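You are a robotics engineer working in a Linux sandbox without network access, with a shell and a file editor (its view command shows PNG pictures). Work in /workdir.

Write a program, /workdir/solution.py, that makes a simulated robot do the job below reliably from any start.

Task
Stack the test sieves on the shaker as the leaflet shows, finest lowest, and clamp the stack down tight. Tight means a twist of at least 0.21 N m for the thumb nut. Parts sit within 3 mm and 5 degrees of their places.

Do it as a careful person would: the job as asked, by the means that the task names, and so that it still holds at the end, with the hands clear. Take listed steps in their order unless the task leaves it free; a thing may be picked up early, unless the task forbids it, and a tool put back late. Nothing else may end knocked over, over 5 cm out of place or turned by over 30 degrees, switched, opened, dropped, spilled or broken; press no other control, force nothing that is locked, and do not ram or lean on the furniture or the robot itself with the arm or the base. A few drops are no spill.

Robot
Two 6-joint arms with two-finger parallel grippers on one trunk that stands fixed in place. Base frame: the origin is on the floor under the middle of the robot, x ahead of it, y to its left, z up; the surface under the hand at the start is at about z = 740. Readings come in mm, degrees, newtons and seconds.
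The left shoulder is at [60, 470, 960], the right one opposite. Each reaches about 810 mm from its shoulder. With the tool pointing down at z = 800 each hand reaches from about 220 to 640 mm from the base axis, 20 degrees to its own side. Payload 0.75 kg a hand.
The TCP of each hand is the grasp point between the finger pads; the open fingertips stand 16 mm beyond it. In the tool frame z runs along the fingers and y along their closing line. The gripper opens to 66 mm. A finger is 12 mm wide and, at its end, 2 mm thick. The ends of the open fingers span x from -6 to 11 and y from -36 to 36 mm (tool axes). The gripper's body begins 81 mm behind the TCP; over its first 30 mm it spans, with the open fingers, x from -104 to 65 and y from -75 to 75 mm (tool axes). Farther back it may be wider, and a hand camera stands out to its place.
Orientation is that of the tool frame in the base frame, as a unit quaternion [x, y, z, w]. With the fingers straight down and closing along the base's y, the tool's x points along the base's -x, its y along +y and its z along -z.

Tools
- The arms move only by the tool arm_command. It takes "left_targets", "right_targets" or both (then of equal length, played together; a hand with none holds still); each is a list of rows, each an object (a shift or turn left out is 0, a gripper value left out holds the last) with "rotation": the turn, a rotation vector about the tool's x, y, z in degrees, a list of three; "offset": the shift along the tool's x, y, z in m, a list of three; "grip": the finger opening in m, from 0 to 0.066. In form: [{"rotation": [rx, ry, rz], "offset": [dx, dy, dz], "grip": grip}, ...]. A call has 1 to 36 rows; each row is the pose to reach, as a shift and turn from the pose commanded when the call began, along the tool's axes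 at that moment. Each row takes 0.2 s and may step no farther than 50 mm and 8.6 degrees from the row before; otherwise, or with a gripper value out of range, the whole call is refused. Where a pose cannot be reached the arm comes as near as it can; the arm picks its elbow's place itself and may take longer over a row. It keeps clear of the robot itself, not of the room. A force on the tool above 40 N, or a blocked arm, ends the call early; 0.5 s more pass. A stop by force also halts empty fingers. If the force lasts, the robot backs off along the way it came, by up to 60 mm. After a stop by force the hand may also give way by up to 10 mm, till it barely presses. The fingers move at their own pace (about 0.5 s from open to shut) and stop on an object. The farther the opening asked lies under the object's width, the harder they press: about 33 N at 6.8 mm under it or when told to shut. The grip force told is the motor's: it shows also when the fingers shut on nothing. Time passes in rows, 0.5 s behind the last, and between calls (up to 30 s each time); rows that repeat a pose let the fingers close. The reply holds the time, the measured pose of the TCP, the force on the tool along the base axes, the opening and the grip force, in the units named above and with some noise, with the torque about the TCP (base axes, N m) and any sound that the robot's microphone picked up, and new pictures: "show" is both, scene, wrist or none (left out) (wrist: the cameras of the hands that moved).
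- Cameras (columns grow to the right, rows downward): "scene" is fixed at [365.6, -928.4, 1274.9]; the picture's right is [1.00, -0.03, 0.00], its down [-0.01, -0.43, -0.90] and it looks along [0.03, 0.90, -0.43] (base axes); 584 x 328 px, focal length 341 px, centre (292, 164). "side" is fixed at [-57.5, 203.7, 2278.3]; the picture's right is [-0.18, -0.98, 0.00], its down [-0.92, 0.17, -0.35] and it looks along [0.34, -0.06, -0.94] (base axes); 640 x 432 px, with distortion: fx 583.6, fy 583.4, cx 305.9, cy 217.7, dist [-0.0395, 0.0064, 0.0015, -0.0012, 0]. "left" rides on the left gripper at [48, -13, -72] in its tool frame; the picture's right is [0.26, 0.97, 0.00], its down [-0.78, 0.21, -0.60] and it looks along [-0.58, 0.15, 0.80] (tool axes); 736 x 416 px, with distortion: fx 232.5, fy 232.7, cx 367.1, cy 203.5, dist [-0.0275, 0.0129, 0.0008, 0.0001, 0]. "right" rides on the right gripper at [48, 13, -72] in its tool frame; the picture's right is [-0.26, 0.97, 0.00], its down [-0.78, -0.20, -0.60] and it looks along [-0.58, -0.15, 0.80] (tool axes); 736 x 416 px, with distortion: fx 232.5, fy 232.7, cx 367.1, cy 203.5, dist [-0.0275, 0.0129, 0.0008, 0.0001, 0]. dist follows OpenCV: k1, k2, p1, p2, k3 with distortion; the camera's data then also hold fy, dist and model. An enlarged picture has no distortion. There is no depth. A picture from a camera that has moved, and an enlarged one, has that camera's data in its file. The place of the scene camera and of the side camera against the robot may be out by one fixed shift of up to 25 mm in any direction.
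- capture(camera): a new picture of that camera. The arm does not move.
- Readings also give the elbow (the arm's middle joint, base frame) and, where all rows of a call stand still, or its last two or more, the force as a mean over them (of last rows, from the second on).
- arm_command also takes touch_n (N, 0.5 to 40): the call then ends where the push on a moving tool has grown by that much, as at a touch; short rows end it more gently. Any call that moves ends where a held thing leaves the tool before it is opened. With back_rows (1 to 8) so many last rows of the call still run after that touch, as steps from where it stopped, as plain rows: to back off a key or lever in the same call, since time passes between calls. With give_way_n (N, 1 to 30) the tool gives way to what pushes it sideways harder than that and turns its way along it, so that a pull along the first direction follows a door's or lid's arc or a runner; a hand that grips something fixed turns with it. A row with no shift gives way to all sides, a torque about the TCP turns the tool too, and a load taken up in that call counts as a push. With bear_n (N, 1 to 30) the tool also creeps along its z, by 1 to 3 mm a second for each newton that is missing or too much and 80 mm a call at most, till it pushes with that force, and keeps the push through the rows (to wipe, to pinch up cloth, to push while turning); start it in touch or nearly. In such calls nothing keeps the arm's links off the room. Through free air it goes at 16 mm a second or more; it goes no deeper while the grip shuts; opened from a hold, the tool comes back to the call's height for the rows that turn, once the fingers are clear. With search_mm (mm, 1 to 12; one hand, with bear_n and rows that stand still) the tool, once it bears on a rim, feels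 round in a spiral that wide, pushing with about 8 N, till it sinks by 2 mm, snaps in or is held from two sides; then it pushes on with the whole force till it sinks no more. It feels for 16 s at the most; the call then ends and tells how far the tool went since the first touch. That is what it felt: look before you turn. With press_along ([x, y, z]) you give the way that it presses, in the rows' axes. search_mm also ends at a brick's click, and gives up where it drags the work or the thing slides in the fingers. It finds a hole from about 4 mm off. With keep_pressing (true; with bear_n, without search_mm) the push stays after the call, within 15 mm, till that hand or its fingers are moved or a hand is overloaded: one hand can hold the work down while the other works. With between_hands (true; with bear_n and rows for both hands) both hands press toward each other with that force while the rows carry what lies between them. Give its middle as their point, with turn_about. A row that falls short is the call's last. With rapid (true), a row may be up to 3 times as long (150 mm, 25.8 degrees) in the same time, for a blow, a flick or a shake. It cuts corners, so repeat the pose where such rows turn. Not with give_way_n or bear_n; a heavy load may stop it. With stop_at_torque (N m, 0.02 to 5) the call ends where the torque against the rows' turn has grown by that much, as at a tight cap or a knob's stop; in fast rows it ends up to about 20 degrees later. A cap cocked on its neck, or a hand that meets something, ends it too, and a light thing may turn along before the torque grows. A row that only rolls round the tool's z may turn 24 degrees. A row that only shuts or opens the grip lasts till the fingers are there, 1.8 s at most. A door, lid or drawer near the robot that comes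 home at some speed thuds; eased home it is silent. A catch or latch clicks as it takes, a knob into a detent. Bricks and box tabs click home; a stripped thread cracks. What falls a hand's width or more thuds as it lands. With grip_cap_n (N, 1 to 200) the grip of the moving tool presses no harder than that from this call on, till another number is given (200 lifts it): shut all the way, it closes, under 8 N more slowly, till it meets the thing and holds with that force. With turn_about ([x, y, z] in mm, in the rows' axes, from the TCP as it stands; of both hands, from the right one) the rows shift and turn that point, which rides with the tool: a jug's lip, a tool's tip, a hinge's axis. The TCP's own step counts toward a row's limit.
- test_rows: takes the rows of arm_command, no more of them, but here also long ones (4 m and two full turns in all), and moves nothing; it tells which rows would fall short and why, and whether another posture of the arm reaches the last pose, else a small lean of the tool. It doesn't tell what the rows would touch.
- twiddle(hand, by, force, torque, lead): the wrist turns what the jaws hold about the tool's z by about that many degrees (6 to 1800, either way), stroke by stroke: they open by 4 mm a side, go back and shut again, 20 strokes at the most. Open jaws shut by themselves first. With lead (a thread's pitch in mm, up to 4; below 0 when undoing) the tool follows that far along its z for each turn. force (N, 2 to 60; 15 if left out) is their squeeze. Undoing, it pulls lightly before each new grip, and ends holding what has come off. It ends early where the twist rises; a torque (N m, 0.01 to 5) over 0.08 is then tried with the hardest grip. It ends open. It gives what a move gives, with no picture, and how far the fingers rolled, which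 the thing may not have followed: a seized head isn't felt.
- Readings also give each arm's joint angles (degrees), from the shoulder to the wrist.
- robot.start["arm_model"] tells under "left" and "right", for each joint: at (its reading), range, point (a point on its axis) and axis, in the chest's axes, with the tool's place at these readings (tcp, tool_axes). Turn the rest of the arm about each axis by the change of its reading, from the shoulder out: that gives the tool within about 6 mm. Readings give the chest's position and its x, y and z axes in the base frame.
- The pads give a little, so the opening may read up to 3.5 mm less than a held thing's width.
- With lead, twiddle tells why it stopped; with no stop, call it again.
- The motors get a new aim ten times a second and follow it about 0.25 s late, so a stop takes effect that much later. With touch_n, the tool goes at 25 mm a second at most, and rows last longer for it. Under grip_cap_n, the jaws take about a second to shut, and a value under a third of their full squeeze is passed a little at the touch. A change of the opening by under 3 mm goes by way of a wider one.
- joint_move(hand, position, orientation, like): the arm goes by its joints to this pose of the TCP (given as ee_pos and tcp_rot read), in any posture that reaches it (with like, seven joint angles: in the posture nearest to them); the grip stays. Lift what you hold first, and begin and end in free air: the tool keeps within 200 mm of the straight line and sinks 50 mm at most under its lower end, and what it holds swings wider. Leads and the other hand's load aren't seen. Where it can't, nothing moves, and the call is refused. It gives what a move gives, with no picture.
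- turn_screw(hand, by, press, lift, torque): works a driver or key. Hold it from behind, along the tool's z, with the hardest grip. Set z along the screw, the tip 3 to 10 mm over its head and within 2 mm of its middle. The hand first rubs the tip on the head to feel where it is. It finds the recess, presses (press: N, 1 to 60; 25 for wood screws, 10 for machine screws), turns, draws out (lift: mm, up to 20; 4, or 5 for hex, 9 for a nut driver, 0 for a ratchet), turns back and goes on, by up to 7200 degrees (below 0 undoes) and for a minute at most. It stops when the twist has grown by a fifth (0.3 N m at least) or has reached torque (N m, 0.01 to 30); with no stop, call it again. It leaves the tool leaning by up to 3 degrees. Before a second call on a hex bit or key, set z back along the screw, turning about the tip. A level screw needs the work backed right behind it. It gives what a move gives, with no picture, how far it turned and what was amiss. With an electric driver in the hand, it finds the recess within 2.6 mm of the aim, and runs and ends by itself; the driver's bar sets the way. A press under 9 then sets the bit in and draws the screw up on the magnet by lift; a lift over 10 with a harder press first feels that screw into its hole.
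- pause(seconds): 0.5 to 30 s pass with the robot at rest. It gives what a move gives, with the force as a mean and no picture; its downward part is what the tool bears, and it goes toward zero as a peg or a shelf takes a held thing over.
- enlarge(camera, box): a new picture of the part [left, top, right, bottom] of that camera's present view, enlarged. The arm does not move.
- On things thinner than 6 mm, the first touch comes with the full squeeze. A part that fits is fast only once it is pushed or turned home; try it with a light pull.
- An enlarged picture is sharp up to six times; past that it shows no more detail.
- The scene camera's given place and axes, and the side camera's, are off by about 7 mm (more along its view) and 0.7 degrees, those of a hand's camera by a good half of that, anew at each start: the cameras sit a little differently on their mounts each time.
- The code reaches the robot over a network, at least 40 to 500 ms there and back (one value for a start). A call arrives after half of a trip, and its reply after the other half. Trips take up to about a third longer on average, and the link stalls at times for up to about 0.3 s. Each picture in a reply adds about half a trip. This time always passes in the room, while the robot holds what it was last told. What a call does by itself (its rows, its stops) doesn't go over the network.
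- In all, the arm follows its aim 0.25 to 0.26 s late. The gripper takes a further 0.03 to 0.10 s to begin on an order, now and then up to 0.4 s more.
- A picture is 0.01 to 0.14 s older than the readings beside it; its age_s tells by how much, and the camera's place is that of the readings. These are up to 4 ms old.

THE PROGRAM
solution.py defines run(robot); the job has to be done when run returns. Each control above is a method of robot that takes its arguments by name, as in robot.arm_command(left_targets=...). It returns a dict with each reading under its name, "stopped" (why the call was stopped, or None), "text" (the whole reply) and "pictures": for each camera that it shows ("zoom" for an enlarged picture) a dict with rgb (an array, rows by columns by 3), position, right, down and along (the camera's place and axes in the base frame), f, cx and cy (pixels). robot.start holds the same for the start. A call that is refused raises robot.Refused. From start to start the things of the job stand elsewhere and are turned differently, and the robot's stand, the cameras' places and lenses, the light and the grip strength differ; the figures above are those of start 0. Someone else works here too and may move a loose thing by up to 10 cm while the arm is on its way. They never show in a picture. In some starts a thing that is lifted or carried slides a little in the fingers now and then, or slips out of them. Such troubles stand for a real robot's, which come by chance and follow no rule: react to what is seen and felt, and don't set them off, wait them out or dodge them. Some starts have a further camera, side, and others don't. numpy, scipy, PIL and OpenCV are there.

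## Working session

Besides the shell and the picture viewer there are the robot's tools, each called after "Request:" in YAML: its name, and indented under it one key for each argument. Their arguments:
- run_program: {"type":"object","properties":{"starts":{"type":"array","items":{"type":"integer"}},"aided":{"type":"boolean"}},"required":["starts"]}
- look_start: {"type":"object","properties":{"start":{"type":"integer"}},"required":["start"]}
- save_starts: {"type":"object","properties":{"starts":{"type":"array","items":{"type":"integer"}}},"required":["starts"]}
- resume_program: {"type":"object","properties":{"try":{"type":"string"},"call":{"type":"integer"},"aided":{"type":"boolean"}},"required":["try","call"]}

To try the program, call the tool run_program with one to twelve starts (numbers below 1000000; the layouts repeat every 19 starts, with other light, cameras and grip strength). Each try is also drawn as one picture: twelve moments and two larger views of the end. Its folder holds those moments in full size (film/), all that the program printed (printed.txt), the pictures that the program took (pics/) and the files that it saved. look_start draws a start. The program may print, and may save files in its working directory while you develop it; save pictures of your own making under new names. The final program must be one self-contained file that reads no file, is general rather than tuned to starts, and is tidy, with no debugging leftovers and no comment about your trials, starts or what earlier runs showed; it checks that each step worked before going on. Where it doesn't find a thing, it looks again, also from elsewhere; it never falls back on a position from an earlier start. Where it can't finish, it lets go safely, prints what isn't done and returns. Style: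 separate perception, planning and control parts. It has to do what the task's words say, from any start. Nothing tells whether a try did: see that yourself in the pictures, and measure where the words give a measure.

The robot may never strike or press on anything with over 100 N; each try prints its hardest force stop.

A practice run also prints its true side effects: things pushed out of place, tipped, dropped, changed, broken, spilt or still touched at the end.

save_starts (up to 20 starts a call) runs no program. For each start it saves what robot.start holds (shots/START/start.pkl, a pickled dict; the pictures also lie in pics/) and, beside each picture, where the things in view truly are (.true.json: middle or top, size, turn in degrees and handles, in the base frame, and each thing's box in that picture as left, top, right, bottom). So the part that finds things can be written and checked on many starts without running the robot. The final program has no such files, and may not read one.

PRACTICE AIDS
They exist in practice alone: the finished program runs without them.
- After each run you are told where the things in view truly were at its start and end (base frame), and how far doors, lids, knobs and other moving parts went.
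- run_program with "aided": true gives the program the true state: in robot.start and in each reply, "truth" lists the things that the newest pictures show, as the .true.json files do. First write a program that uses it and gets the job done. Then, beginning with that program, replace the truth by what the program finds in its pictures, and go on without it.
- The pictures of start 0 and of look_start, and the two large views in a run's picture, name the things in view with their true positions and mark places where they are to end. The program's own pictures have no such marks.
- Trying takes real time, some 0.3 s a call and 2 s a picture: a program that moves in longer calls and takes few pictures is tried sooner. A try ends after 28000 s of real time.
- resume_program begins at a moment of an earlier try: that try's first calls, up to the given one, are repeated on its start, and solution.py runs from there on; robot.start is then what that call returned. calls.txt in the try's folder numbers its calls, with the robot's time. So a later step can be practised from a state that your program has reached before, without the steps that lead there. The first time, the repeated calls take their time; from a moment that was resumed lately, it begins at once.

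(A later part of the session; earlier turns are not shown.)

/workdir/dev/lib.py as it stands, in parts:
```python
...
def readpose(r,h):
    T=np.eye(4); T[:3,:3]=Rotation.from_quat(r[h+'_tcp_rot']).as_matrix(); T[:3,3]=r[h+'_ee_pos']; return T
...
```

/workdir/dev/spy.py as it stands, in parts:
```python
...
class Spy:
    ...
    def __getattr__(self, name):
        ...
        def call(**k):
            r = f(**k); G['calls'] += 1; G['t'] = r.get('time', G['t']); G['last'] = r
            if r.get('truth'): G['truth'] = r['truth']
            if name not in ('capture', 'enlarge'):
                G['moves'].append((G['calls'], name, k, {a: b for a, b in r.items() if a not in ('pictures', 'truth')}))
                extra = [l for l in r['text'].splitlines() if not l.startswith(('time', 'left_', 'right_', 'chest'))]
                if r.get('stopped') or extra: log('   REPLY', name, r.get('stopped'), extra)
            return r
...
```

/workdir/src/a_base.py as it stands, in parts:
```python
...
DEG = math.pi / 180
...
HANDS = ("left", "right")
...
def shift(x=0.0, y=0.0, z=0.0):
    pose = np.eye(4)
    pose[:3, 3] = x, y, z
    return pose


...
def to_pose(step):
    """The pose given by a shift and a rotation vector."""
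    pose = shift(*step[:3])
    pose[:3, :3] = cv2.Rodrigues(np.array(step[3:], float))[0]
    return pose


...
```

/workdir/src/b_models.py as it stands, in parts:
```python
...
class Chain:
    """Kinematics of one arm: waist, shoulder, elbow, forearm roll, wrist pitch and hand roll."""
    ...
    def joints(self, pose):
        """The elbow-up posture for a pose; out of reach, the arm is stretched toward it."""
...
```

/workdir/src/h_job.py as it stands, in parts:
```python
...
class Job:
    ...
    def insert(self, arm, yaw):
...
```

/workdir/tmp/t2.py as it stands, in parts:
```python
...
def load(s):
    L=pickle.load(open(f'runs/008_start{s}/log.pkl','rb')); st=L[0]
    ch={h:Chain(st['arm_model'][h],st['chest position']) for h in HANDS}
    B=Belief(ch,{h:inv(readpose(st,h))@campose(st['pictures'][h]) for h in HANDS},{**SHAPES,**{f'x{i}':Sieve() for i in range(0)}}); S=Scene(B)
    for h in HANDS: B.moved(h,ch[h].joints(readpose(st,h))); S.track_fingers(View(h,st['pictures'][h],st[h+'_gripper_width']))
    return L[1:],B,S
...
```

```bash
cd /workdir/runs/009_start0 && ls | head -80 | tr '\n' ' '; cut -c1-210 log.txt | head -190
```

```text
calls.txt film film.png log.txt mark_end.pkl mark_pan.pkl mark_purple.pkl moves.pkl o001.jpg o002.jpg o003.jpg o004.jpg o005.jpg o006.jpg o007.jpg o008.jpg o009.jpg o010.jpg o011.jpg o012.jpg o013.jpg o014.jpg o015.jpg o016.jpg o017.jpg o018.jpg o019.jpg o020.jpg o021.jpg o022.jpg o023.jpg pics printed.txt s001.pkl s002.pkl s003.pkl s004.pkl s005.pkl s006.pkl s007.pkl s008.pkl s009.pkl s010.pkl s011.pkl s012.pkl s013.pkl s014.pkl s015.pkl s016.pkl s017.pkl s018.pkl s019.pkl s020.pkl s021.pkl s022.pkl s023.pkl solution.py start.pkl [0 0s]     track fingers OK sup 0.99 sh 1.00 sc 0.92 [ 2.87  1.32 -0.23  0.18  0.09  0.23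]
[0 0s]     track fingers OK sup 1.00 sh 1.00 sc 0.91 [ 4.46  1.65 -6.08  0.05  0.04 -0.28]
[0 0s]  park right
[2 4s]    REPLY arm_command None ["right joints allow a turn about the tool's z of: [160.0, -180.0]"]
[4 7s]    REPLY arm_command None ["left joints allow a turn about the tool's z of: [200.0, -140.0]"]
[5 7s]   look 1 left [160   0 576 235]
[5 7s]     adopt shaker [504.82 101.86 785.5 ] sc 0.78
[5 7s]     adopt purple [503.56 -95.36 764.  ] sc 0.65
[5 7s]     adopt red [479.27 283.84 764.  ] sc 0.82
[5 7s]     adopt yellow [603.74 263.62 764.  ] sc 0.74
[5 7s]     adopt first nut [636.41  80.79 758.  ] sc 0.77
[6 12s]    REPLY arm_command None ["left joints allow a turn about the tool's z of: [210.0, -130.0]"]
[7 12s]   look 2 left [160   0 576 235]
[7 12s]     track red OK sup 0.87 sh 1.00 sc 0.64 [-0.19 -6.47 -1.08 -0.48  0.05 -0.02]
[7 12s]     adopt blue [344.65 272.53 764.  ] sc 0.74
[7 12s]     adopt black [354.35  86.91 764.01] sc 0.69
[7 12s]     adopt cover [558.06 450.36 767.  ] sc 0.62
[7 12s]     adopt pan [416.53 406.65 764.  ] sc 0.64
[8 18s]    REPLY arm_command None ["left joints allow a turn about the tool's z of: [150.0, -190.0]"]
[9 18s]   look 3 left [160   0 576 235]
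[9 18s]     track pan OK sup 0.89 sh 1.00 sc 0.77 [-1.11 -6.38 -2.16 -0.5   0.27 -0.17]
[9 18s]     track blue OK sup 0.84 sh 1.00 sc 0.67 [ 0.16  0.78  2.12  0.34 -0.07  0.01]
[10 21s]    REPLY arm_command None ["left joints allow a turn about the tool's z of: [150.0, -190.0]"]
[11 21s]   look 4 left [160   0 576 235]
[11 21s]     track cover OK sup 0.99 sh 1.00 sc 0.87 [-0.12  0.28  0.1   0.   -0.07  0.03]
[11 21s]     track red OK sup 0.88 sh 1.00 sc 0.71 [-0.35 -0.29  1.09  0.05  0.03  0.15]
[11 21s]     track yellow OK sup 0.89 sh 1.00 sc 0.71 [-0.03 -0.09 -0.13  0.01  0.   -0.01]
[11 21s]     adopt second nut [637.15  81.98 758.  ] sc 0.76
[11 21s]  park left
[12 24s]    REPLY arm_command None ["left joints allow a turn about the tool's z of: [180.0, -160.0]"]
[13 26s]    REPLY arm_command None ["right joints allow a turn about the tool's z of: [150.0, -190.0]"]
[14 26s]   look 5 right [160   0 576 235]
[14 26s]     adopt orange [ 387.21 -234.61  764.01] sc 0.74
[14 26s]     adopt yoke [ 440.97 -387.95  754.02] sc 0.68
[15 29s]    REPLY arm_command None ["right joints allow a turn about the tool's z of: [160.0, -180.0]"]
[16 29s]   look 6 right [160   0 576 235]
[16 29s]     track purple OK sup 0.86 sh 1.00 sc 0.67 [-7.17  0.79  2.31  0.05 -0.48 -1.25]
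[16 29s]     track second nut OK sup 1.00 sh 0.87 sc 0.80 [ 8.51 -6.34  1.03  0.3   0.04 -2.59]
[16 29s]     track first nut OK sup 0.99 sh 1.00 sc 0.79 [ 0.75 -0.74  0.13  0.05  0.07 -0.24]
[16 29s]     adopt green [ 566.35 -234.88  764.  ] sc 0.61
[16 29s]  stack pan
[16 29s] MOVE pan  left twist 90 lean -10 spin 270 turn -120 cost 1.5 None 0.5s
[16 29s]  pick pan left
[16 29s]  park right
[17 33s]    REPLY arm_command None ["right joints allow a turn about the tool's z of: [160.0, -180.0]"]
[18 36s]    REPLY arm_command None ["left joints allow a turn about the tool's z of: [180.0, -160.0]"]
[19 36s]   look 7 left [244.  53. 619. 265.]
[19 36s]     track pan OK sup 0.86 sh 0.72 sc 0.60 [-0.23  0.08  0.43 -0.2   0.03  0.03]
[20 38s]    REPLY arm_command None ["left joints allow a turn about the tool's z of: [180.0, -160.0]"]
[20 38s]   slide [-0.41 -1.09  0.04  0.09  0.19  0.09] F [ 1.1  -1.1   3.3  -0.02  0.14  0.1 ] w 19.9
[21 38s]   look 8 left [224.  41. 666. 291.]
[21 38s]     track pan OK sup 0.89 sh 0.70 sc 0.58 [-0.74  0.19 -0.21 -0.22 -0.19 -0.  ]
[21 38s]   settle True 0 [-0.59 -0.97  0.22  0.01  0.24  0.13] -> [-0.59 -0.97  0.22  0.01  0.24  0.13]
[22 39s]    REPLY arm_command None ["left joints allow a turn about the tool's z of: [180.0, -160.0]"]
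[22 39s]   slide [-0.23  1.14  0.4   0.06  0.13  0.04] F [ 0.8   1.2   2.7   0.07  0.11 -0.01] w 19.9
[23 40s]    REPLY arm_command None ["left joints allow a turn about the tool's z of: [180.0, -160.0]"]
[24 41s]    REPLY arm_command None ["left joints allow a turn about the tool's z of: [180.0, -160.0]"]
[25 41s]    REPLY arm_command None ["left joints allow a turn about the tool's z of: [180.0, -160.0]"]
[26 42s]    REPLY arm_command None ["left joints allow a turn about the tool's z of: [180.0, -160.0]"]
[26 42s]   settle False 4 [-0.25  1.15  0.41  0.06  0.13  0.04] -> [-0.93  0.62 -0.68 -0.43  0.75  0.22]
[27 43s]    REPLY arm_command None ["left joints allow a turn about the tool's z of: [180.0, -160.0]"]
[28 44s]    REPLY arm_command None ["left joints allow a turn about the tool's z of: [180.0, -160.0]"]
[28 44s]   slide [ 0.71 -0.26  1.41 -0.05 -0.31  0.01] F [ 1.7  -0.5  -5.9  -0.09 -0.13 -0.03] w 0.8
[29 44s]   look 9 left [243.  52. 685. 302.]
[29 44s]     track pan OK sup 0.91 sh 0.52 sc 0.69 [ 0.88 -1.34  0.09  0.48 -0.01  0.01]
[29 44s]  insert left 
[30 51s]    REPLY arm_command None ["left joints allow a turn about the tool's z of: [100.0, -250.0]"]
[31 51s]   look 10 left [240.  54. 682. 303.]
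[31 51s]     track pan FAIL sup 0.72 sh 0.52 sc 0.52 [ 0.04 -0.08  0.22 -0.37  0.08  0.  ]
[31 51s]     track pan OK sup 0.79 sh 0.52 sc 0.51 [-0.01  0.06  0.73 -1.42 -0.18 -0.  ]
[31 51s]     track shaker FAIL sup 0.88 sh 0.06 sc 0.77 [-1.42 -0.38  0.22 -0.13  0.18  0.07]
[32 53s]    REPLY arm_command None ["left joints allow a turn about the tool's z of: [100.0, -250.0]"]
[32 53s]   slide [-0.09  0.98 -0.08  0.33  0.07 -0.07] F [ 2.1  -0.9   2.2   0.01  0.14 -0.07] w 0.8
[33 53s]   look 11 left [240.  54. 681. 304.]
[33 53s]     track pan OK sup 0.80 sh 0.51 sc 0.54 [ 0.62 -0.27 -0.34  1.01  1.03  0.  ]
[33 53s]     track shaker OK sup 0.88 sh 0.09 sc 0.77 [-1.53 -0.85  0.32 -0.18  0.27  0.09]
[33 53s]   settle False 0 [-0.85  0.34 -0.22 -0.17  1.37 -0.06] -> [-0.85  0.34 -0.22 -0.17  1.37 -0.06]
[34 54s]    REPLY arm_command None ["left joints allow a turn about the tool's z of: [100.0, -250.0]"]
[35 55s]    REPLY arm_command None ["left joints allow a turn about the tool's z of: [100.0, -250.0]"]
[36 55s]    REPLY arm_command None ["left joints allow a turn about the tool's z of: [100.0, -250.0]"]
[37 56s]    REPLY arm_command None ["left joints allow a turn about the tool's z of: [100.0, -250.0]"]
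[38 57s]    REPLY arm_command None ["left joints allow a turn about the tool's z of: [100.0, -240.0]"]
[39 58s]    REPLY arm_command None ["left joints allow a turn about the tool's z of: [100.0, -250.0]"]
[40 59s]    REPLY arm_command None ["left joints allow a turn about the tool's z of: [100.0, -250.0]"]
[41 60s]    REPLY arm_command None ["left joints allow a turn about the tool's z of: [100.0, -250.0]"]
[41 60s]   settle False 8 [-0.85  0.34 -0.22 -0.17  1.37 -0.06] -> [ 0.44  0.83 -1.29  0.05  1.36  0.24]
[42 60s]   look 12 left [240.  54. 681. 304.]
[42 60s]     track pan OK sup 0.78 sh 0.51 sc 0.55 [ 0.07 -0.1  -0.06  0.12  0.32  0.  ]
[42 60s]     track shaker OK sup 0.85 sh 0.10 sc 0.62 [-0.43  0.62 -0.04  0.04  0.    0.02]
[42 60s]   settle False 0 [ 1.28  0.87 -1.32 -0.14  1.6   0.29] -> [ 1.28  0.87 -1.32 -0.14  1.6   0.29]
[43 61s]    REPLY arm_command None ["left joints allow a turn about the tool's z of: [100.0, -250.0]"]
[44 62s]    REPLY arm_command None ["left joints allow a turn about the tool's z of: [100.0, -250.0]"]
[45 62s]    REPLY arm_command None ["left joints allow a turn about the tool's z of: [100.0, -250.0]"]
[46 63s]    REPLY arm_command None ["left joints allow a turn about the tool's z of: [100.0, -250.0]"]
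[47 64s]    REPLY arm_command None ["left joints allow a turn about the tool's z of: [100.0, -250.0]"]
[48 65s]    REPLY arm_command None ["left joints allow a turn about the tool's z of: [100.0, -250.0]"]
[49 66s]    REPLY arm_command None ["left joints allow a turn about the tool's z of: [100.0, -250.0]"]
[50 66s]    REPLY arm_command None ["left joints allow a turn about the tool's z of: [100.0, -250.0]"]
[50 66s]   settle False 8 [ 1.28  0.87 -1.32 -0.14  1.6   0.29] -> [ 1.62 -1.59 -1.72 -0.14 -0.14 -0.4 ]
[51 66s]   look 13 left [240.  54. 681. 304.]
[51 66s]     track pan OK sup 0.75 sh 0.51 sc 0.50 [-0.01 -0.03  0.28 -0.46 -0.14  0.  ]
[51 66s]     track shaker FAIL sup 0.89 sh 0.06 sc 0.77 [-0.13 -0.06 -0.07  0.01  0.04 -0.04]
[51 66s]   settle False 0 [ 2.86 -2.03 -1.75 -0.21 -0.5  -0.47] -> [ 2.86 -2.03 -1.75 -0.21 -0.5  -0.47]
[52 68s]    REPLY arm_command None ["left joints allow a turn about the tool's z of: [100.0, -250.0]"]
[53 68s]    REPLY arm_command None ["left joints allow a turn about the tool's z of: [100.0, -250.0]"]
[54 69s]    REPLY arm_command None ["left joints allow a turn about the tool's z of: [100.0, -250.0]"]
[55 70s]    REPLY arm_command None ["left joints allow a turn about the tool's z of: [100.0, -250.0]"]
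[56 71s]    REPLY arm_command None ["left joints allow a turn about the tool's z of: [100.0, -250.0]"]
[57 71s]    REPLY arm_command None ["left joints allow a turn about the tool's z of: [100.0, -250.0]"]
[58 72s]    REPLY arm_command None ["left joints allow a turn about the tool's z of: [100.0, -250.0]"]
[59 73s]    REPLY arm_command None ["left joints allow a turn about the tool's z of: [100.0, -250.0]"]
[59 73s]   settle False 8 [ 2.86 -2.03 -1.75 -0.21 -0.5  -0.47] -> [ 0.72 -0.75  0.43 -0.41 -0.7  -0.4 ]
[60 73s]   look 14 left [240.  54. 681. 304.]
[60 73s]     track pan FAIL sup 0.73 sh 0.51 sc 0.52 [-0.    0.04 -0.27 -0.03  0.37  0.  ]
[60 73s]     track pan OK sup 0.73 sh 0.51 sc 0.52 [-0.02  0.14 -0.56  0.12  0.55  0.  ]
[60 73s]     track shaker FAIL sup 0.95 sh 0.08 sc 0.77 [-0.2   0.11 -0.01 -0.07 -0.04 -0.  ]
[60 73s]   settle False 0 [ 1.56 -0.99  0.48 -0.73 -0.33 -0.28] -> [ 1.56 -0.99  0.48 -0.73 -0.33 -0.28]
[61 74s]    REPLY arm_command None ["left joints allow a turn about the tool's z of: [100.0, -250.0]"]
[61 74s]   settle True 1 [ 1.56 -0.99  0.48 -0.73 -0.33 -0.28] -> [ 0.13 -0.03 -0.5  -0.42 -0.12 -0.35]
[62 76s]    REPLY arm_command None ["left joints allow a turn about the tool's z of: [100.0, -250.0]"]
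[62 76s]   slide [-0.47  1.36 -6.11  0.21  0.42 -0.16] F [ 1.9  -2.5   2.1   0.15  0.09  0.05] w 0.8
[62 76s]  release pan [0.91 1.11 4.11 0.46 0.04 0.16]
[63 77s]    REPLY arm_command None ["left joints allow a turn about the tool's z of: [100.0, -250.0]"]
[64 78s]    REPLY arm_command None ["left joints allow a turn about the tool's z of: [100.0, -250.0]"]
[64 78s]   slide [ 0.31 -0.36 -1.5  -0.05 -0.02 -0.1 ] F [-0.2  -0.5  -4.9  -0.12 -0.07  0.11] w 19.6
[65 78s]   look 15 left [227.  39. 644. 274.]
[65 78s]     track pan OK sup 0.85 sh 0.71 sc 0.62 [ 0.63  0.59  0.6  -0.46 -0.18 -0.02]
[65 78s]  rests True [ 0.44  0.4   0.49 -0.44 -0.14 -0.  ]
[65 78s]  stack purple
[65 78s] MOVE purple label right twist 90 lean 7 spin 263 turn 52 cost 2.4 [321.59 -41.25] 0.6s
[65 78s]  pick purple right
[65 78s]  park left
[66 85s]    REPLY arm_command None ["left joints allow a turn about the tool's z of: [180.0, -160.0]"]
[67 89s]    REPLY arm_command None ["right joints allow a turn about the tool's z of: [120.0, -220.0]"]
[68 89s]   look 16 right [230.   0. 671. 250.]
[68 89s]     track purple OK sup 0.98 sh 0.74 sc 0.70 [-3.14  2.1  -2.36 -0.18 -0.08 -0.01]
[69 90s]    REPLY arm_command None ["right joints allow a turn about the tool's z of: [120.0, -220.0]"]
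[69 90s]   slide [-1.09  0.23  2.44  0.37  0.12  0.08] F [ 1.5   0.7   3.6  -0.05  0.12  0.09] w 19.8
[70 90s]   look 17 right [249.   0. 691. 250.]
[70 90s]     track purple OK sup 0.95 sh 0.65 sc 0.69 [-0.18 -0.08 -0.16 -0.24  0.01 -0.01]
[70 90s]   settle True 0 [-1.17 -0.19  2.41  0.24 -0.08  0.02] -> [-1.17 -0.19  2.41  0.24 -0.08  0.02]
[71 92s]    REPLY arm_command None ["right joints allow a turn about the tool's z of: [120.0, -220.0]"]
[71 92s]   slide [-0.41  0.18  0.49 -0.21  0.32 -0.19] F [ 0.8   0.9   2.5  -0.06  0.08 -0.02] w 19.8
[71 92s]   settle True 0 [-0.46  0.15  0.51 -0.21  0.32 -0.19] -> [-0.46  0.15  0.51 -0.21  0.32 -0.19]
[72 93s]    REPLY arm_command None ["right joints allow a turn about the tool's z of: [120.0, -220.0]"]
[73 94s]    REPLY arm_command None ["right joints allow a turn about the tool's z of: [120.0, -220.0]"]
[73 94s]   slide [ 1.91  0.79  7.28  0.38 -0.85 -0.12] F [ 1.2   1.9  -5.1  -0.02 -0.1  -0.06] w 1.9
[74 94s]   look 18 right [260.   0. 726. 263.]
[74 94s]     track purple OK sup 0.97 sh 0.59 sc 0.74 [-0.46 -1.55  0.49 -0.2  -0.75  0.  ]
[74 94s]  set_down right 
[75 98s]    REPLY arm_command None ["right joints allow a turn about the tool's z of: [160.0, -190.0]"]
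[76 98s]   look 19 right [256.   0. 726. 265.]
[76 98s]     track purple OK sup 0.98 sh 0.59 sc 0.68 [-0.05 -0.02  0.02 -0.07 -0.01  0.  ]
[77 99s]    REPLY arm_command None ["right joints allow a turn about the tool's z of: [160.0, -190.0]"]
[77 99s]   slide [-0.35 -0.42 -2.52 -0.34  0.06 -0.22] F [-4.2  -6.9   1.8  -0.02 -0.01 -0.03] w 1.9
[78 100s]    REPLY arm_command None ["right joints allow a turn about the tool's z of: [160.0, -190.0]"]
[78 100s]   slide [-1.43 -0.61 -1.97 -0.06  0.29 -0.08] F [-4.7  -8.3   6.4  -0.13  0.18  0.1 ] w 1.8
[78 100s]  release purple [ 0.    0.   -1.03 -0.28  0.09  0.  ]
[79 101s]    REPLY arm_command None ["right joints allow a turn about the tool's z of: [160.0, -190.0]"]
[80 103s]    REPLY arm_command None ["right joints allow a turn about the tool's z of: [160.0, -190.0]"]
[80 103s]   slide [ 1.73  0.49  3.48  0.37 -0.37 -0.14] F [-0.7   0.   -5.    0.04 -0.04 -0.05] w 19.5
[81 103s]   look 20 right [237.   0. 679. 250.]
[81 103s]     track purple OK sup 0.94 sh 0.70 sc 0.64 [ 0.23  0.57 -1.35 -0.1   0.18 -0.04]
[81 103s]  rests True [-0.22  0.65 -0.02 -0.01  0.01 -0.03]
[81 103s] MOVE purple label left twist -90 lean 0 spin 480 turn 60 cost 2.2 None 0.1s
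[81 103s]  pick purple left
[81 103s]  park right
[82 107s]    REPLY arm_command None ["right joints allow a turn about the tool's z of: [160.0, -180.0]"]
[83 112s]    REPLY arm_command None ["left joints allow a turn about the tool's z of: [260.0, -80.0]"]
[84 112s]   look 21 left [ 73.   0. 514. 250.]
[84 112s]     track purple OK sup 0.87 sh 0.71 sc 0.60 [ 1.43 -1.59 -0.66 -0.17 -0.19  0.04]
[85 113s]    REPLY arm_command None ["left joints allow a turn about the tool's z of: [260.0, -80.0]"]
[85 113s]   slide [-2.3  -0.92  0.01  0.02  0.36  0.21] F [ 0.5  -2.2   3.5   0.07  0.09  0.12] w 19.6
[86 113s]   look 22 left [ 62.   0. 503. 250.]
[86 113s]     track purple OK sup 0.93 sh 0.69 sc 0.67 [ 0.19 -0.01 -0.05 -0.08  0.07 -0.03]
[87 114s]    REPLY arm_command None ["left joints allow a turn about the tool's z of: [260.0, -80.0]"]
[87 114s]   settle True 1 [-2.65 -0.83  0.06  0.13  0.33  0.23] -> [ 0.34 -0.45  1.39  0.33 -0.55 -0.17]
[88 116s]    REPLY arm_command None ["left joints allow a turn about the tool's z of: [260.0, -80.0]"]
[88 116s]   slide [-0.97 -1.84  1.94 -0.55 -0.12 -0.14] F [-5.9  10.5   2.9   0.05  0.13 -0.06] w 19.6
[89 116s]    REPLY arm_command None ["left joints allow a turn about the tool's z of: [260.0, -80.0]"]
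[90 117s]    REPLY arm_command None ["left joints allow a turn about the tool's z of: [260.0, -80.0]"]
[91 118s]    REPLY arm_command None ["left joints allow a turn about the tool's z of: [260.0, -80.0]"]
[92 119s]    REPLY arm_command None ["left joints allow a turn about the tool's z of: [260.0, -80.0]"]
[92 119s]   settle True 4 [-0.96 -1.92  1.95 -0.55 -0.12 -0.14] -> [-0.49 -0.    0.32 -0.77  0.42  0.21]
[93 120s]    REPLY arm_command None ["left joints allow a turn about the tool's z of: [260.0, -80.0]"]
[94 121s]    REPLY arm_command None ["left joints allow a turn about the tool's z of: [260.0, -80.0]"]
[94 121s]   slide [-0.13 -0.44  4.33 -0.5  -0.03  0.27] F [-0.2   0.4  -4.3  -0.06 -0.06  0.07] w 0.6
[95 121s]   look 23 left [ 43.   0. 486. 251.]
[95 121s]     track purple OK sup 0.98 sh 0.59 sc 0.75 [ 0.04 -1.24 -0.63  0.11 -0.54  0.04]
[95 121s]  insert left 
```

View /workdir/runs/009_start0/film.png

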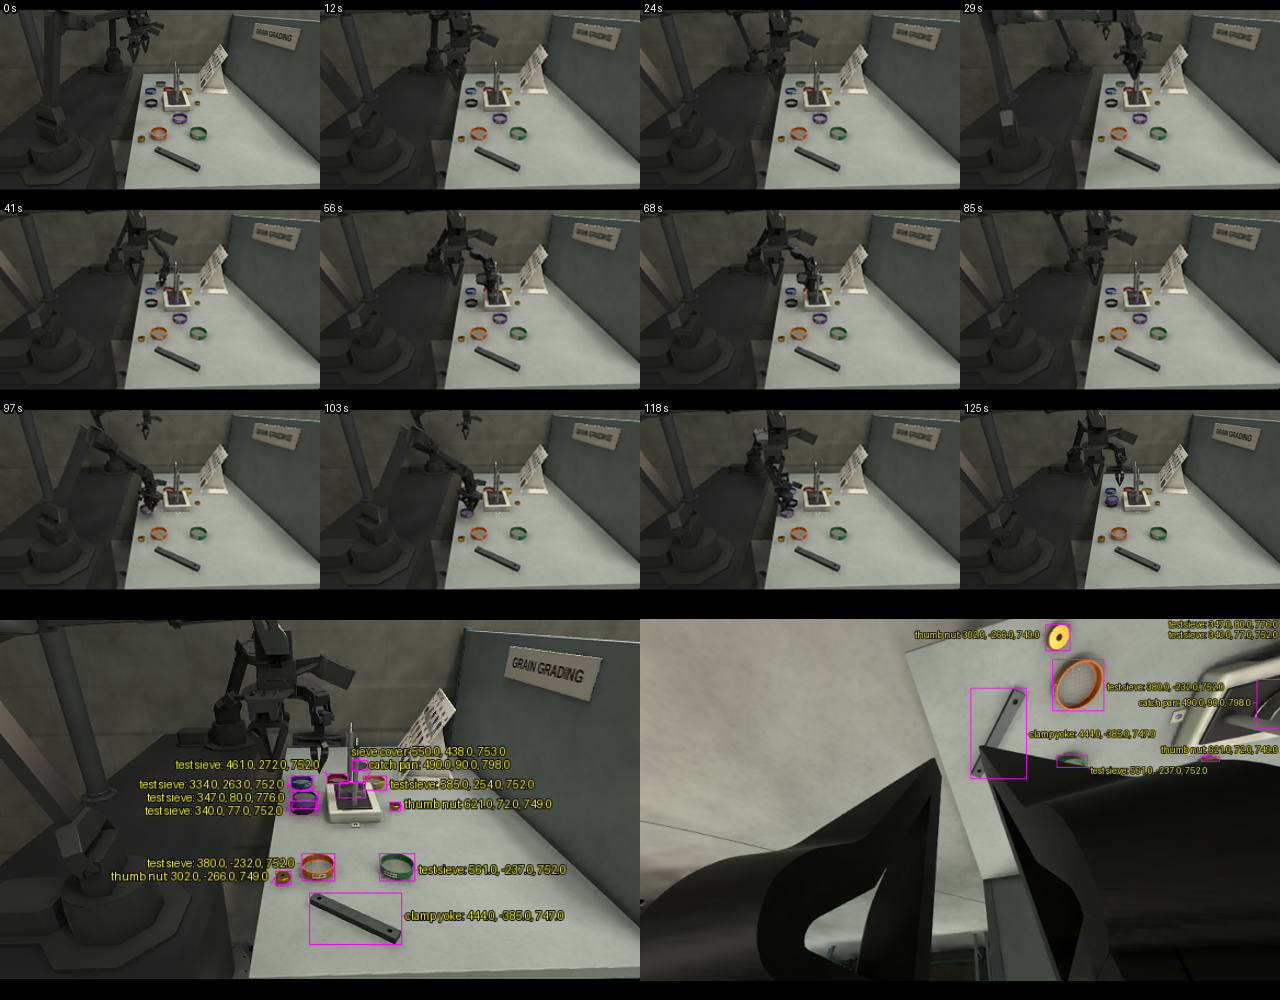

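```bash
cd /workdir && cat > dev/ov.py <<'E'
"""ov.py folder n n n: sheet of overlays -> tmp/a.png"""
import sys,cv2,numpy as np
f=sys.argv[1]; L=[cv2.imread(f'/workdir/runs/{f}/o{int(n):03d}.jpg') for n in sys.argv[2:]]
L=[cv2.resize(i,(736,416)) for i in L]
if len(L)%2 and len(L)>1: L.append(L[0]*0)
cv2.imwrite('/workdir/tmp/a.png',np.vstack([np.hstack(L[i:i+2]) for i in range(0,len(L),2)]))
E
sed -i "s/if not l.startswith(('time', 'left_', 'right_', 'chest'))\]/if not l.startswith(('time', 'left_', 'right_', 'chest', 'left joints allow', 'right joints allow'))]/" dev/spy.py
python dev/ov.py 009_start0 8 9 12 15 18 23
cat > tmp/j1.py <<'E'
import sys; sys.path.insert(0,'dev')
from lib import *
f=sys.argv[1]; a,b=int(sys.argv[2]),int(sys.argv[3])
M=pickle.load(open(f'runs/{f}/moves.pkl','rb')); st=pickle.load(open(f'runs/{f}/start.pkl','rb'))
ch={h:Chain(st['arm_model'][h],st['chest position']) for h in HANDS}; cmd={}; q={}
for n,name,k,r in M:
    if name=='joint_move':
        h=k['hand']; T=shift(*k['position']); T[:3,:3]=Rotation.from_quat(k['orientation']).as_matrix(); cmd[h]=T; old=T
    else:
        h='left' if 'left_targets' in k else 'right'; row=k[h+'_targets'][-1]; old=cmd[h]
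        cmd[h]=cmd[h]@to_pose(np.r_[np.array(row['offset'])*1000,np.array(row['rotation'])*DEG])
    qq=ch[h].joints(readpose(r,h))
    if a<=n<=b: print(n,h[0],len(k.get(h+'_targets',[])),'daim',(ch[h].joints(cmd[h])-ch[h].joints(old))/DEG,'dq',(qq-q.get(h,qq))/DEG,'lag',(ch[h].joints(cmd[h])-qq)/DEG)
    q[h]=qq
print(qq/DEG)
E
python tmp/j1.py 009_start0 28 64
```

```text
28 l 3 daim [-0.01 -3.   -0.85 -0.25  3.58  0.79] dq [-0.03 -2.67 -0.32 -0.11  3.3   0.16] lag [ 0.1  -1.83 -0.8  -0.26  0.4   0.42]
30 l 26 daim [ 29.08  20.6  -47.76 -12.14  21.55 -87.17] dq [ 29.23  19.41 -47.45 -12.23  21.83 -86.49] lag [-0.04 -0.63 -1.11 -0.17  0.12 -0.26]
32 l 3 daim [ 0.9  -0.09  3.61 -0.68 -4.81  1.66] dq [ 0.52 -0.13  2.83 -0.48 -4.81  1.11] lag [ 0.34 -0.59 -0.34 -0.37  0.12  0.29]
34 l 1 daim [ 0.   -0.07  0.28  0.05 -0.   -0.92] dq [ 0.04  0.07  0.21 -0.08 -0.07 -0.34] lag [ 0.3  -0.73 -0.27 -0.25  0.19 -0.29]
35 l 1 daim [ 0.   -1.35  0.25 -0.    0.   -0.32] dq [-0.02  0.01  0.07 -0.03  0.37 -0.44] lag [ 0.33 -2.08 -0.09 -0.22 -0.18 -0.17]
36 l 1 daim [ 0.   -0.23 -0.    0.67 -0.19  1.28] dq [ 0.05 -0.03  0.19  0.1  -0.33  1.03] lag [ 0.27 -2.27 -0.28  0.35 -0.04  0.09]
37 l 1 daim [ 0.   -0.32  0.    0.   -0.   -0.8 ] dq [ 0.02 -0.07 -0.13  0.24  0.12 -0.63] lag [ 0.25 -2.52 -0.14  0.11 -0.17 -0.09]
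38 l 1 daim [ 0.   -0.22  0.   -0.    0.    1.74] dq [ 0.01 -0.24  0.19  0.13 -0.11  1.57] lag [ 0.24 -2.5  -0.33 -0.02 -0.05  0.09]
39 l 1 daim [ 0.   -0.1  -0.   -0.77  0.   -1.79] dq [-0.04 -0.26  0.05 -0.37 -0.04 -1.53] lag [ 0.28 -2.34 -0.38 -0.42 -0.01 -0.17]
40 l 1 daim [0.   1.19 0.   0.05 0.   0.72] dq [ 0.01  0.06 -0.18 -0.37  0.14  0.11] lag [ 0.26 -1.21 -0.21 -0.   -0.15  0.44]
41 l 1 daim [ 0.    0.23  0.    0.63 -0.    0.  ] dq [ 0.    0.    0.25  0.52 -0.34  0.03] lag [ 0.26 -0.98 -0.45  0.11  0.19  0.41]
43 l 1 daim [-0.96  0.77 -2.12  1.26  1.64 -1.35] dq [-0.52  0.27 -1.42  1.06  1.64 -0.91] lag [-0.18 -0.48 -1.15  0.32  0.2  -0.04]
44 l 1 daim [ 0.01  0.26  0.   -0.04 -0.   -0.52] dq [-0.06  0.72 -0.79  0.47  0.55 -0.2 ] lag [-0.11 -0.94 -0.35 -0.19 -0.36 -0.36]
45 l 1 daim [-0.    0.29 -0.    0.    0.    1.35] dq [ 0.02 -0.07  0.15  0.01 -0.43  0.54] lag [-0.13 -0.58 -0.5  -0.2   0.07  0.45]
46 l 1 daim [ 0.   -0.    0.99  0.    0.    0.56] dq [-0.03  0.09  0.68 -0.11 -0.31  0.7 ] lag [-0.1  -0.67 -0.19 -0.09  0.39  0.3 ]
47 l 1 daim [-0.   -1.3   0.    0.    0.   -1.22] dq [ 0.04  0.01  0.01 -0.17  0.05 -0.58] lag [-0.14 -1.99 -0.2   0.08  0.34 -0.33]
48 l 1 daim [-0.   -0.32 -0.   -0.    0.   -0.4 ] dq [-0.    0.01 -0.07 -0.06  0.16 -0.51] lag [-0.14 -2.32 -0.12  0.14  0.18 -0.22]
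49 l 1 daim [-0.   -0.35 -0.   -0.    0.   -0.34] dq [-0.   -0.66  0.67  0.16 -0.21 -0.45] lag [-0.14 -2.01 -0.8  -0.02  0.39 -0.11]
50 l 1 daim [ 0.    1.34 -0.63  0.    0.    1.22] dq [-0.01  0.03 -0.39  0.01  0.49  0.79] lag [-0.13 -0.7  -1.04 -0.03 -0.1   0.31]
52 l 1 daim [ 0.    0.46 -0.42 -0.   -0.12  0.57] dq [-0.04  0.42 -0.46  0.05 -0.07  0.46] lag [-0.08 -0.67 -1.   -0.08 -0.16  0.43]
53 l 1 daim [ 0.   -0.01 -0.12  0.   -0.   -1.26] dq [ 0.05  0.16 -0.22 -0.09 -0.57 -0.64] lag [-0.13 -0.84 -0.9   0.01  0.41 -0.2 ]
54 l 1 daim [-0.   -0.    0.    0.    0.55  0.88] dq [-0.02 -0.03 -0.23  0.17  1.03  0.48] lag [-0.11 -0.81 -0.67 -0.16 -0.06  0.21]
55 l 1 daim [ 0.    0.23 -0.47 -0.   -0.    0.  ] dq [-0.01  0.35 -0.56  0.    0.2  -0.02] lag [-0.1  -0.94 -0.59 -0.17 -0.26  0.23]
56 l 1 daim [-0.    0.17 -0.    0.    0.   -0.  ] dq [ 0.02  0.16 -0.26 -0.03  0.21  0.02] lag [-0.12 -0.93 -0.32 -0.14 -0.48  0.21]
57 l 1 daim [-0.    0.    0.53  0.   -0.   -0.  ] dq [ 0.    0.02  0.56 -0.06 -0.84  0.05] lag [-0.13 -0.96 -0.36 -0.08  0.36  0.16]
58 l 1 daim [ 0.   -1.59  0.57  0.    0.    0.  ] dq [-0.03  0.    0.03 -0.02  0.44 -0.04] lag [-0.1  -2.54  0.19 -0.06 -0.08  0.19]
59 l 1 daim [-0.   -0.31 -0.   -0.    0.   -1.02] dq [ 0.   -0.36  0.15  0.01  0.08 -0.42] lag [-0.1  -2.5   0.03 -0.08 -0.16 -0.41]
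61 l 1 daim [ 0.   -0.   -0.52  0.   -0.05  0.83] dq [-0.02 -0.32  0.34  0.12 -0.46 -0.04] lag [-0.08 -2.18 -0.83 -0.2   0.25  0.47]
62 l 4 daim [-0.19  1.31  2.09  0.34 -2.72 -0.8 ] dq [ 0.02  0.03  1.09 -0.02 -1.96  0.1 ] lag [-0.29 -0.91  0.17  0.16 -0.5  -0.43]
63 l 1 daim [0. 0. 0. 0. 0. 0.] dq [-0.03 -0.03  0.77  0.02 -0.86  0.  ] lag [-0.26 -0.88 -0.6   0.14  0.35 -0.43]
64 l 4 daim [ 0.08 -3.88 -1.89  0.05  3.76 -0.28] dq [-0.02 -2.4  -1.71  0.15  4.14 -0.5 ] lag [-0.16 -2.36 -0.78  0.04 -0.02 -0.21]
[ 45.93  47.56  60.5    4.91  75.36 134.46]
```

View /workdir/tmp/a.png

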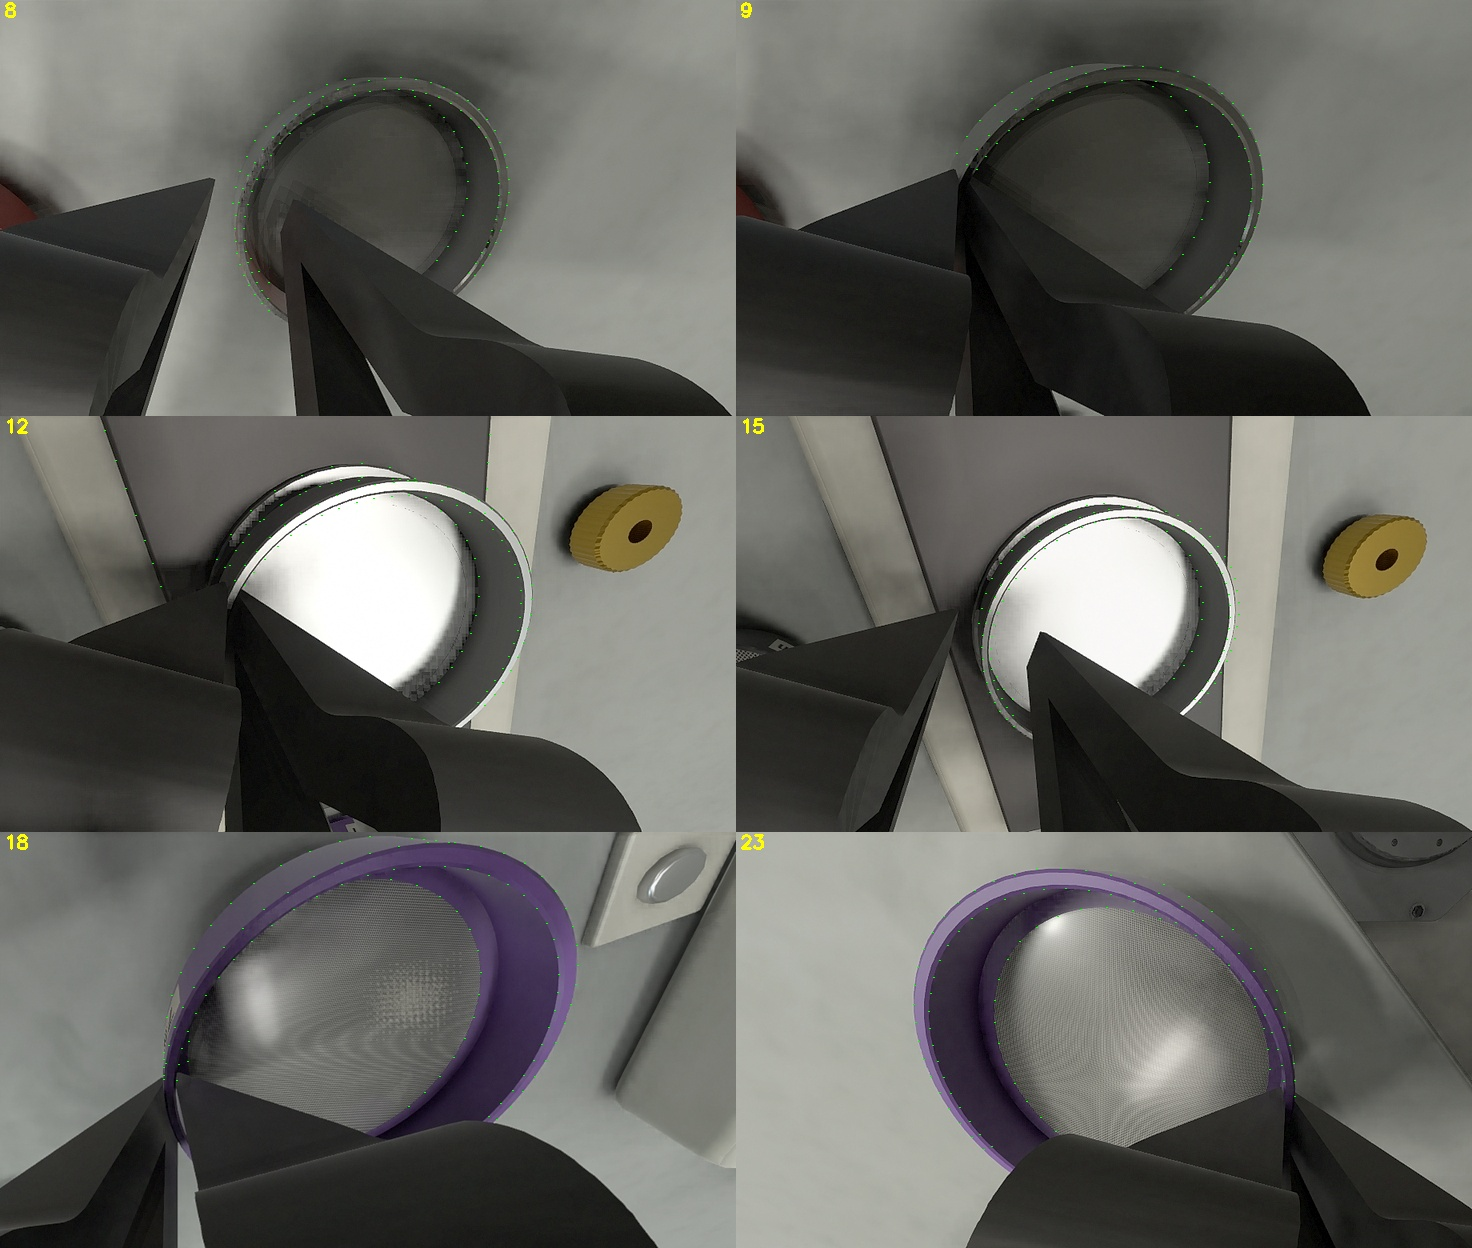

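```bash
cd /workdir && cat > tmp/j1.py <<'E'
import sys; sys.path.insert(0,'dev')
from lib import *
f=sys.argv[1]; a,b=int(sys.argv[2]),int(sys.argv[3])
M=pickle.load(open(f'runs/{f}/moves.pkl','rb')); st=pickle.load(open(f'runs/{f}/start.pkl','rb'))
ch={h:Chain(st['arm_model'][h],st['chest position']) for h in HANDS}; cmd={}; q={}
for n,name,k,r in M:
    if name=='joint_move':
        h=k['hand']; T=shift(*k['position']); T[:3,:3]=Rotation.from_quat(k['orientation']).as_matrix(); cmd[h]=T; old=T
    else:
        h='left' if 'left_targets' in k else 'right'; row=k[h+'_targets'][-1]; old=cmd[h]
        cmd[h]=cmd[h]@to_pose(np.r_[np.array(row['offset'])*1000,np.array(row['rotation'])*DEG])
    qq=ch[h].joints(readpose(r,h)); J=np.delete(r[h+'_joint angles'],2)
    if a<=n<=b: print(n,h[0],len(k.get(h+'_targets',[])),'daim',((ch[h].joints(cmd[h])-ch[h].joints(old))/DEG).round(1),'dJ',J-q.get(h,J),'J-q',(J-qq/DEG).round(1))
    q[h]=J
    if n==b: print(J)
E
python tmp/j1.py 009_start0 28 64; sed -n 1,60p dev/e3.py
```

```text
28 l 3 daim [-0.  -3.  -0.8 -0.3  3.6  0.8] dJ [ 0.  -2.7 -0.2 -0.2  3.2  0.2] J-q [ -0.  -11.3  11.3  -0.1   0.   -0. ]
30 l 26 daim [ 29.1  20.6 -47.8 -12.1  21.6 -87.2] dJ [ 29.2  19.4 -47.5 -12.2  21.9 -86.5] J-q [ -0.  -11.3  11.2  -0.1   0.1  -0. ]
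32 l 3 daim [ 0.9 -0.1  3.6 -0.7 -4.8  1.7] dJ [ 0.6  0.   2.7 -0.5 -4.7  1.1] J-q [  0.1 -11.1  11.1  -0.1   0.2  -0. ]
34 l 1 daim [ 0.  -0.1  0.3  0.  -0.  -0.9] dJ [ 0.   0.   0.3  0.  -0.2 -0.4] J-q [  0.  -11.2  11.2  -0.    0.1  -0.1]
35 l 1 daim [ 0.  -1.3  0.3 -0.   0.  -0.3] dJ [ 0.   0.   0.1 -0.1  0.4 -0.4] J-q [  0.  -11.2  11.2  -0.1   0.1  -0.1]
36 l 1 daim [ 0.  -0.2 -0.   0.7 -0.2  1.3] dJ [ 0.   0.   0.2  0.2 -0.4  1. ] J-q [ -0.  -11.2  11.2   0.    0.   -0.1]
37 l 1 daim [ 0.  -0.3  0.   0.  -0.  -0.8] dJ [ 0.  -0.2  0.   0.2  0.  -0.5] J-q [ -0.  -11.3  11.4  -0.   -0.1   0. ]
38 l 1 daim [ 0.  -0.2  0.  -0.   0.   1.7] dJ [ 0.  -0.2  0.   0.2  0.1  1.5] J-q [ -0.1 -11.3  11.2   0.    0.1  -0. ]
39 l 1 daim [ 0.  -0.1 -0.  -0.8  0.  -1.8] dJ [ 0.  -0.2  0.  -0.5  0.  -1.4] J-q [ -0.  -11.2  11.1  -0.1   0.1   0.1]
40 l 1 daim [0.  1.2 0.  0.  0.  0.7] dJ [ 0.1  0.   0.  -0.4  0.   0.1] J-q [  0.1 -11.3  11.3  -0.1   0.    0.1]
41 l 1 daim [ 0.   0.2  0.   0.6 -0.   0. ] dJ [ 0.   0.   0.3  0.5 -0.4  0. ] J-q [  0.1 -11.3  11.4  -0.1  -0.1   0.1]
43 l 1 daim [-1.   0.8 -2.1  1.3  1.6 -1.4] dJ [-0.6  0.3 -1.6  1.1  1.7 -1. ] J-q [ -0.  -11.2  11.2  -0.1   0.   -0. ]
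44 l 1 daim [ 0.   0.3  0.  -0.  -0.  -0.5] dJ [ 0.   0.7 -0.7  0.4  0.5 -0.2] J-q [  0.1 -11.3  11.3  -0.1  -0.   -0. ]
45 l 1 daim [-0.   0.3 -0.   0.   0.   1.3] dJ [-0.1  0.   0.   0.2 -0.3  0.5] J-q [ -0.1 -11.2  11.1   0.    0.1  -0.1]
46 l 1 daim [ 0.  -0.   1.   0.   0.   0.6] dJ [ 0.   0.1  0.7 -0.2 -0.3  0.8] J-q [ -0.  -11.2  11.1  -0.    0.1   0. ]
47 l 1 daim [-0.  -1.3  0.   0.   0.  -1.2] dJ [ 0.1  0.   0.  -0.1  0.  -0.7] J-q [  0.  -11.2  11.1   0.    0.1  -0.1]
48 l 1 daim [-0.  -0.3 -0.  -0.   0.  -0.4] dJ [ 0.   0.   0.  -0.1  0.1 -0.5] J-q [  0.  -11.2  11.2  -0.   -0.   -0.1]
49 l 1 daim [-0.  -0.3 -0.  -0.   0.  -0.3] dJ [ 0.  -0.7  0.7  0.2 -0.2 -0.4] J-q [  0.  -11.2  11.2   0.    0.   -0. ]
50 l 1 daim [ 0.   1.3 -0.6  0.   0.   1.2] dJ [ 0.   0.  -0.3  0.   0.4  0.8] J-q [  0.  -11.3  11.3   0.   -0.1  -0. ]
52 l 1 daim [ 0.   0.5 -0.4 -0.  -0.1  0.6] dJ [ 0.   0.4 -0.5 -0.1  0.   0.5] J-q [  0.1 -11.3  11.3  -0.1  -0.    0. ]
53 l 1 daim [ 0.  -0.  -0.1  0.  -0.  -1.3] dJ [ 0.   0.2 -0.2  0.  -0.6 -0.7] J-q [  0.  -11.3  11.3  -0.   -0.1  -0. ]
54 l 1 daim [-0.  -0.   0.   0.   0.6  0.9] dJ [ 0.   0.  -0.3  0.1  1.1  0.5] J-q [  0.  -11.2  11.2  -0.1   0.   -0. ]
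55 l 1 daim [ 0.   0.2 -0.5 -0.  -0.   0. ] dJ [ 0.   0.4 -0.7  0.   0.3  0. ] J-q [  0.1 -11.2  11.1  -0.1   0.1   0. ]
56 l 1 daim [-0.   0.2 -0.   0.   0.  -0. ] dJ [ 0.   0.2 -0.2  0.   0.2  0. ] J-q [  0.  -11.1  11.2  -0.1   0.1  -0. ]
57 l 1 daim [-0.   0.   0.5  0.  -0.  -0. ] dJ [ 0.  -0.1  0.7  0.  -1.   0.1] J-q [  0.  -11.3  11.3  -0.   -0.1   0. ]
58 l 1 daim [ 0.  -1.6  0.6  0.   0.   0. ] dJ [-0.1  0.   0.   0.   0.4  0. ] J-q [ -0.  -11.3  11.3  -0.   -0.1   0.1]
59 l 1 daim [-0.  -0.3 -0.  -0.   0.  -1. ] dJ [ 0.  -0.4  0.2  0.   0.1 -0.6] J-q [ -0.  -11.3  11.3  -0.   -0.1  -0.1]
61 l 1 daim [ 0.  -0.  -0.5  0.  -0.   0.8] dJ [ 0.  -0.1  0.1  0.1 -0.3  0.1] J-q [ -0.  -11.1  11.1  -0.1   0.1   0. ]
62 l 4 daim [-0.2  1.3  2.1  0.3 -2.7 -0.8] dJ [ 0.  -0.1  1.3  0.  -2.1  0.1] J-q [ -0.  -11.2  11.3  -0.   -0.1   0. ]
63 l 1 daim [0. 0. 0. 0. 0. 0.] dJ [ 0.   0.   0.7  0.  -0.8 -0.1] J-q [ -0.  -11.2  11.2  -0.1  -0.   -0.1]
64 l 4 daim [ 0.1 -3.9 -1.9  0.1  3.8 -0.3] dJ [ 0.  -2.4 -1.8  0.2  4.2 -0.5] J-q [  0.  -11.2  11.1  -0.    0.1  -0.1]
[ 42.8  45.6  59.9  -2.7  78.5 -75.5]
def run(robot):
    g=Rig(robot); K={h:Kin(robot.start['arm_model'][h]) for h in('left','right')}; out=[]
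    def Tof(p,R):
        T=np.eye(4); T[:3,:3]=R.as_matrix(); T[:3,3]=p; return T
    C={h:Tof(*g.pose(h)) for h in K}; Q={h:K[h].at for h in K}
    def go(h,T,name='',hold=0):
        D=np.linalg.inv(C[h])@T; w=Rot.from_matrix(D[:3,:3]).as_rotvec(degrees=True); d=D[:3,3]
        n=int(max(1,np.ceil(np.linalg.norm(d)/30),np.ceil(np.linalg.norm(w)/7))); q=Q[h]
        for i in range(1,n+1):
            q=K[h].ik(C[h]@Tof(d*i/n,Rot.from_rotvec(w*i/n,degrees=True)),q)
            if q is None or (q<K[h].rng[:,0]+3).any() or (q>K[h].rng[:,1]-3).any() or q[2]<22: print('skip',h,T[:3,3],q); return False
        rows=[dict(offset=list(d*i/n/1000),rotation=list(w*i/n)) for i in range(1,n+1)]
        g.cmd(**{h+'_targets':rows+[rows[-1]]*hold}); C[h]=T; Q[h]=q
        if 'short' in g.r['text'] or g.r['stopped']: print(g.r['text'][:200],g.r['stopped'])
        out.append((h,name,T,q,{k:v for k,v in g.r.items() if k!='pictures'})); return True
    def lean(yaw,az,a): return Rot.from_rotvec(a*np.array([-np.sin(np.radians(az)),np.cos(np.radians(az)),0]),degrees=True)*down(yaw)
    go('right',Tof([300,-300,1060],down()))
    for h,sg in(('left',1),('right',-1)):
        for x,y,z,yaw,az,a in [(300,160,1060,0,0,0),(300,160,1060,60,0,0),(300,160,1060,-60,0,0),(400,330,1050,-60,0,0),(400,330,1050,-120,0,0),(400,330,900,-90,0,0),(400,330,900,0,0,0),(400,330,900,70,0,0),(450,330,900,0,180,25),(450,330,900,-90,90,25),(450,330,900,0,270,20),(400,330,900,0,0,15),(560,380,920,-90,0,0),(560,380,1050,-90,0,0),(400,250,1050,-45,135,20),(450,100,1050,-45,135,30),(450,100,1050,-10,170,40),(450,100,1050,-80,100,40),(450,100,1050,-45,135,45),(330,100,1050,0,0,0),(330,100,900,0,180,10),(330,100,900,-90,0,0),(330,100,900,60,0,0),(300,160,1060,0,0,0)]:
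            if go(h,Tof([x,y*sg,z],lean(yaw*sg,az*sg,a)),'view'): g.cap(h)
        if h=='left':
            go(h,Tof([370,100,900],down(-90)))
            for ax in range(3):
                for k in list(range(1,9))+list(range(7,-9,-1))+list(range(-7,1)):
                    p=np.array([370.,100,900]); p[ax]+=k; go(h,Tof(p,down(-90)),'step')
            for i in range(3):
                g.r=robot.pause(seconds=3); out.append((h,'pause',C[h],Q[h],g.r))
            go(h,Tof([330,300,1060],down()))
    g.save(); pickle.dump(out,open('moves.pkl','wb'))
```

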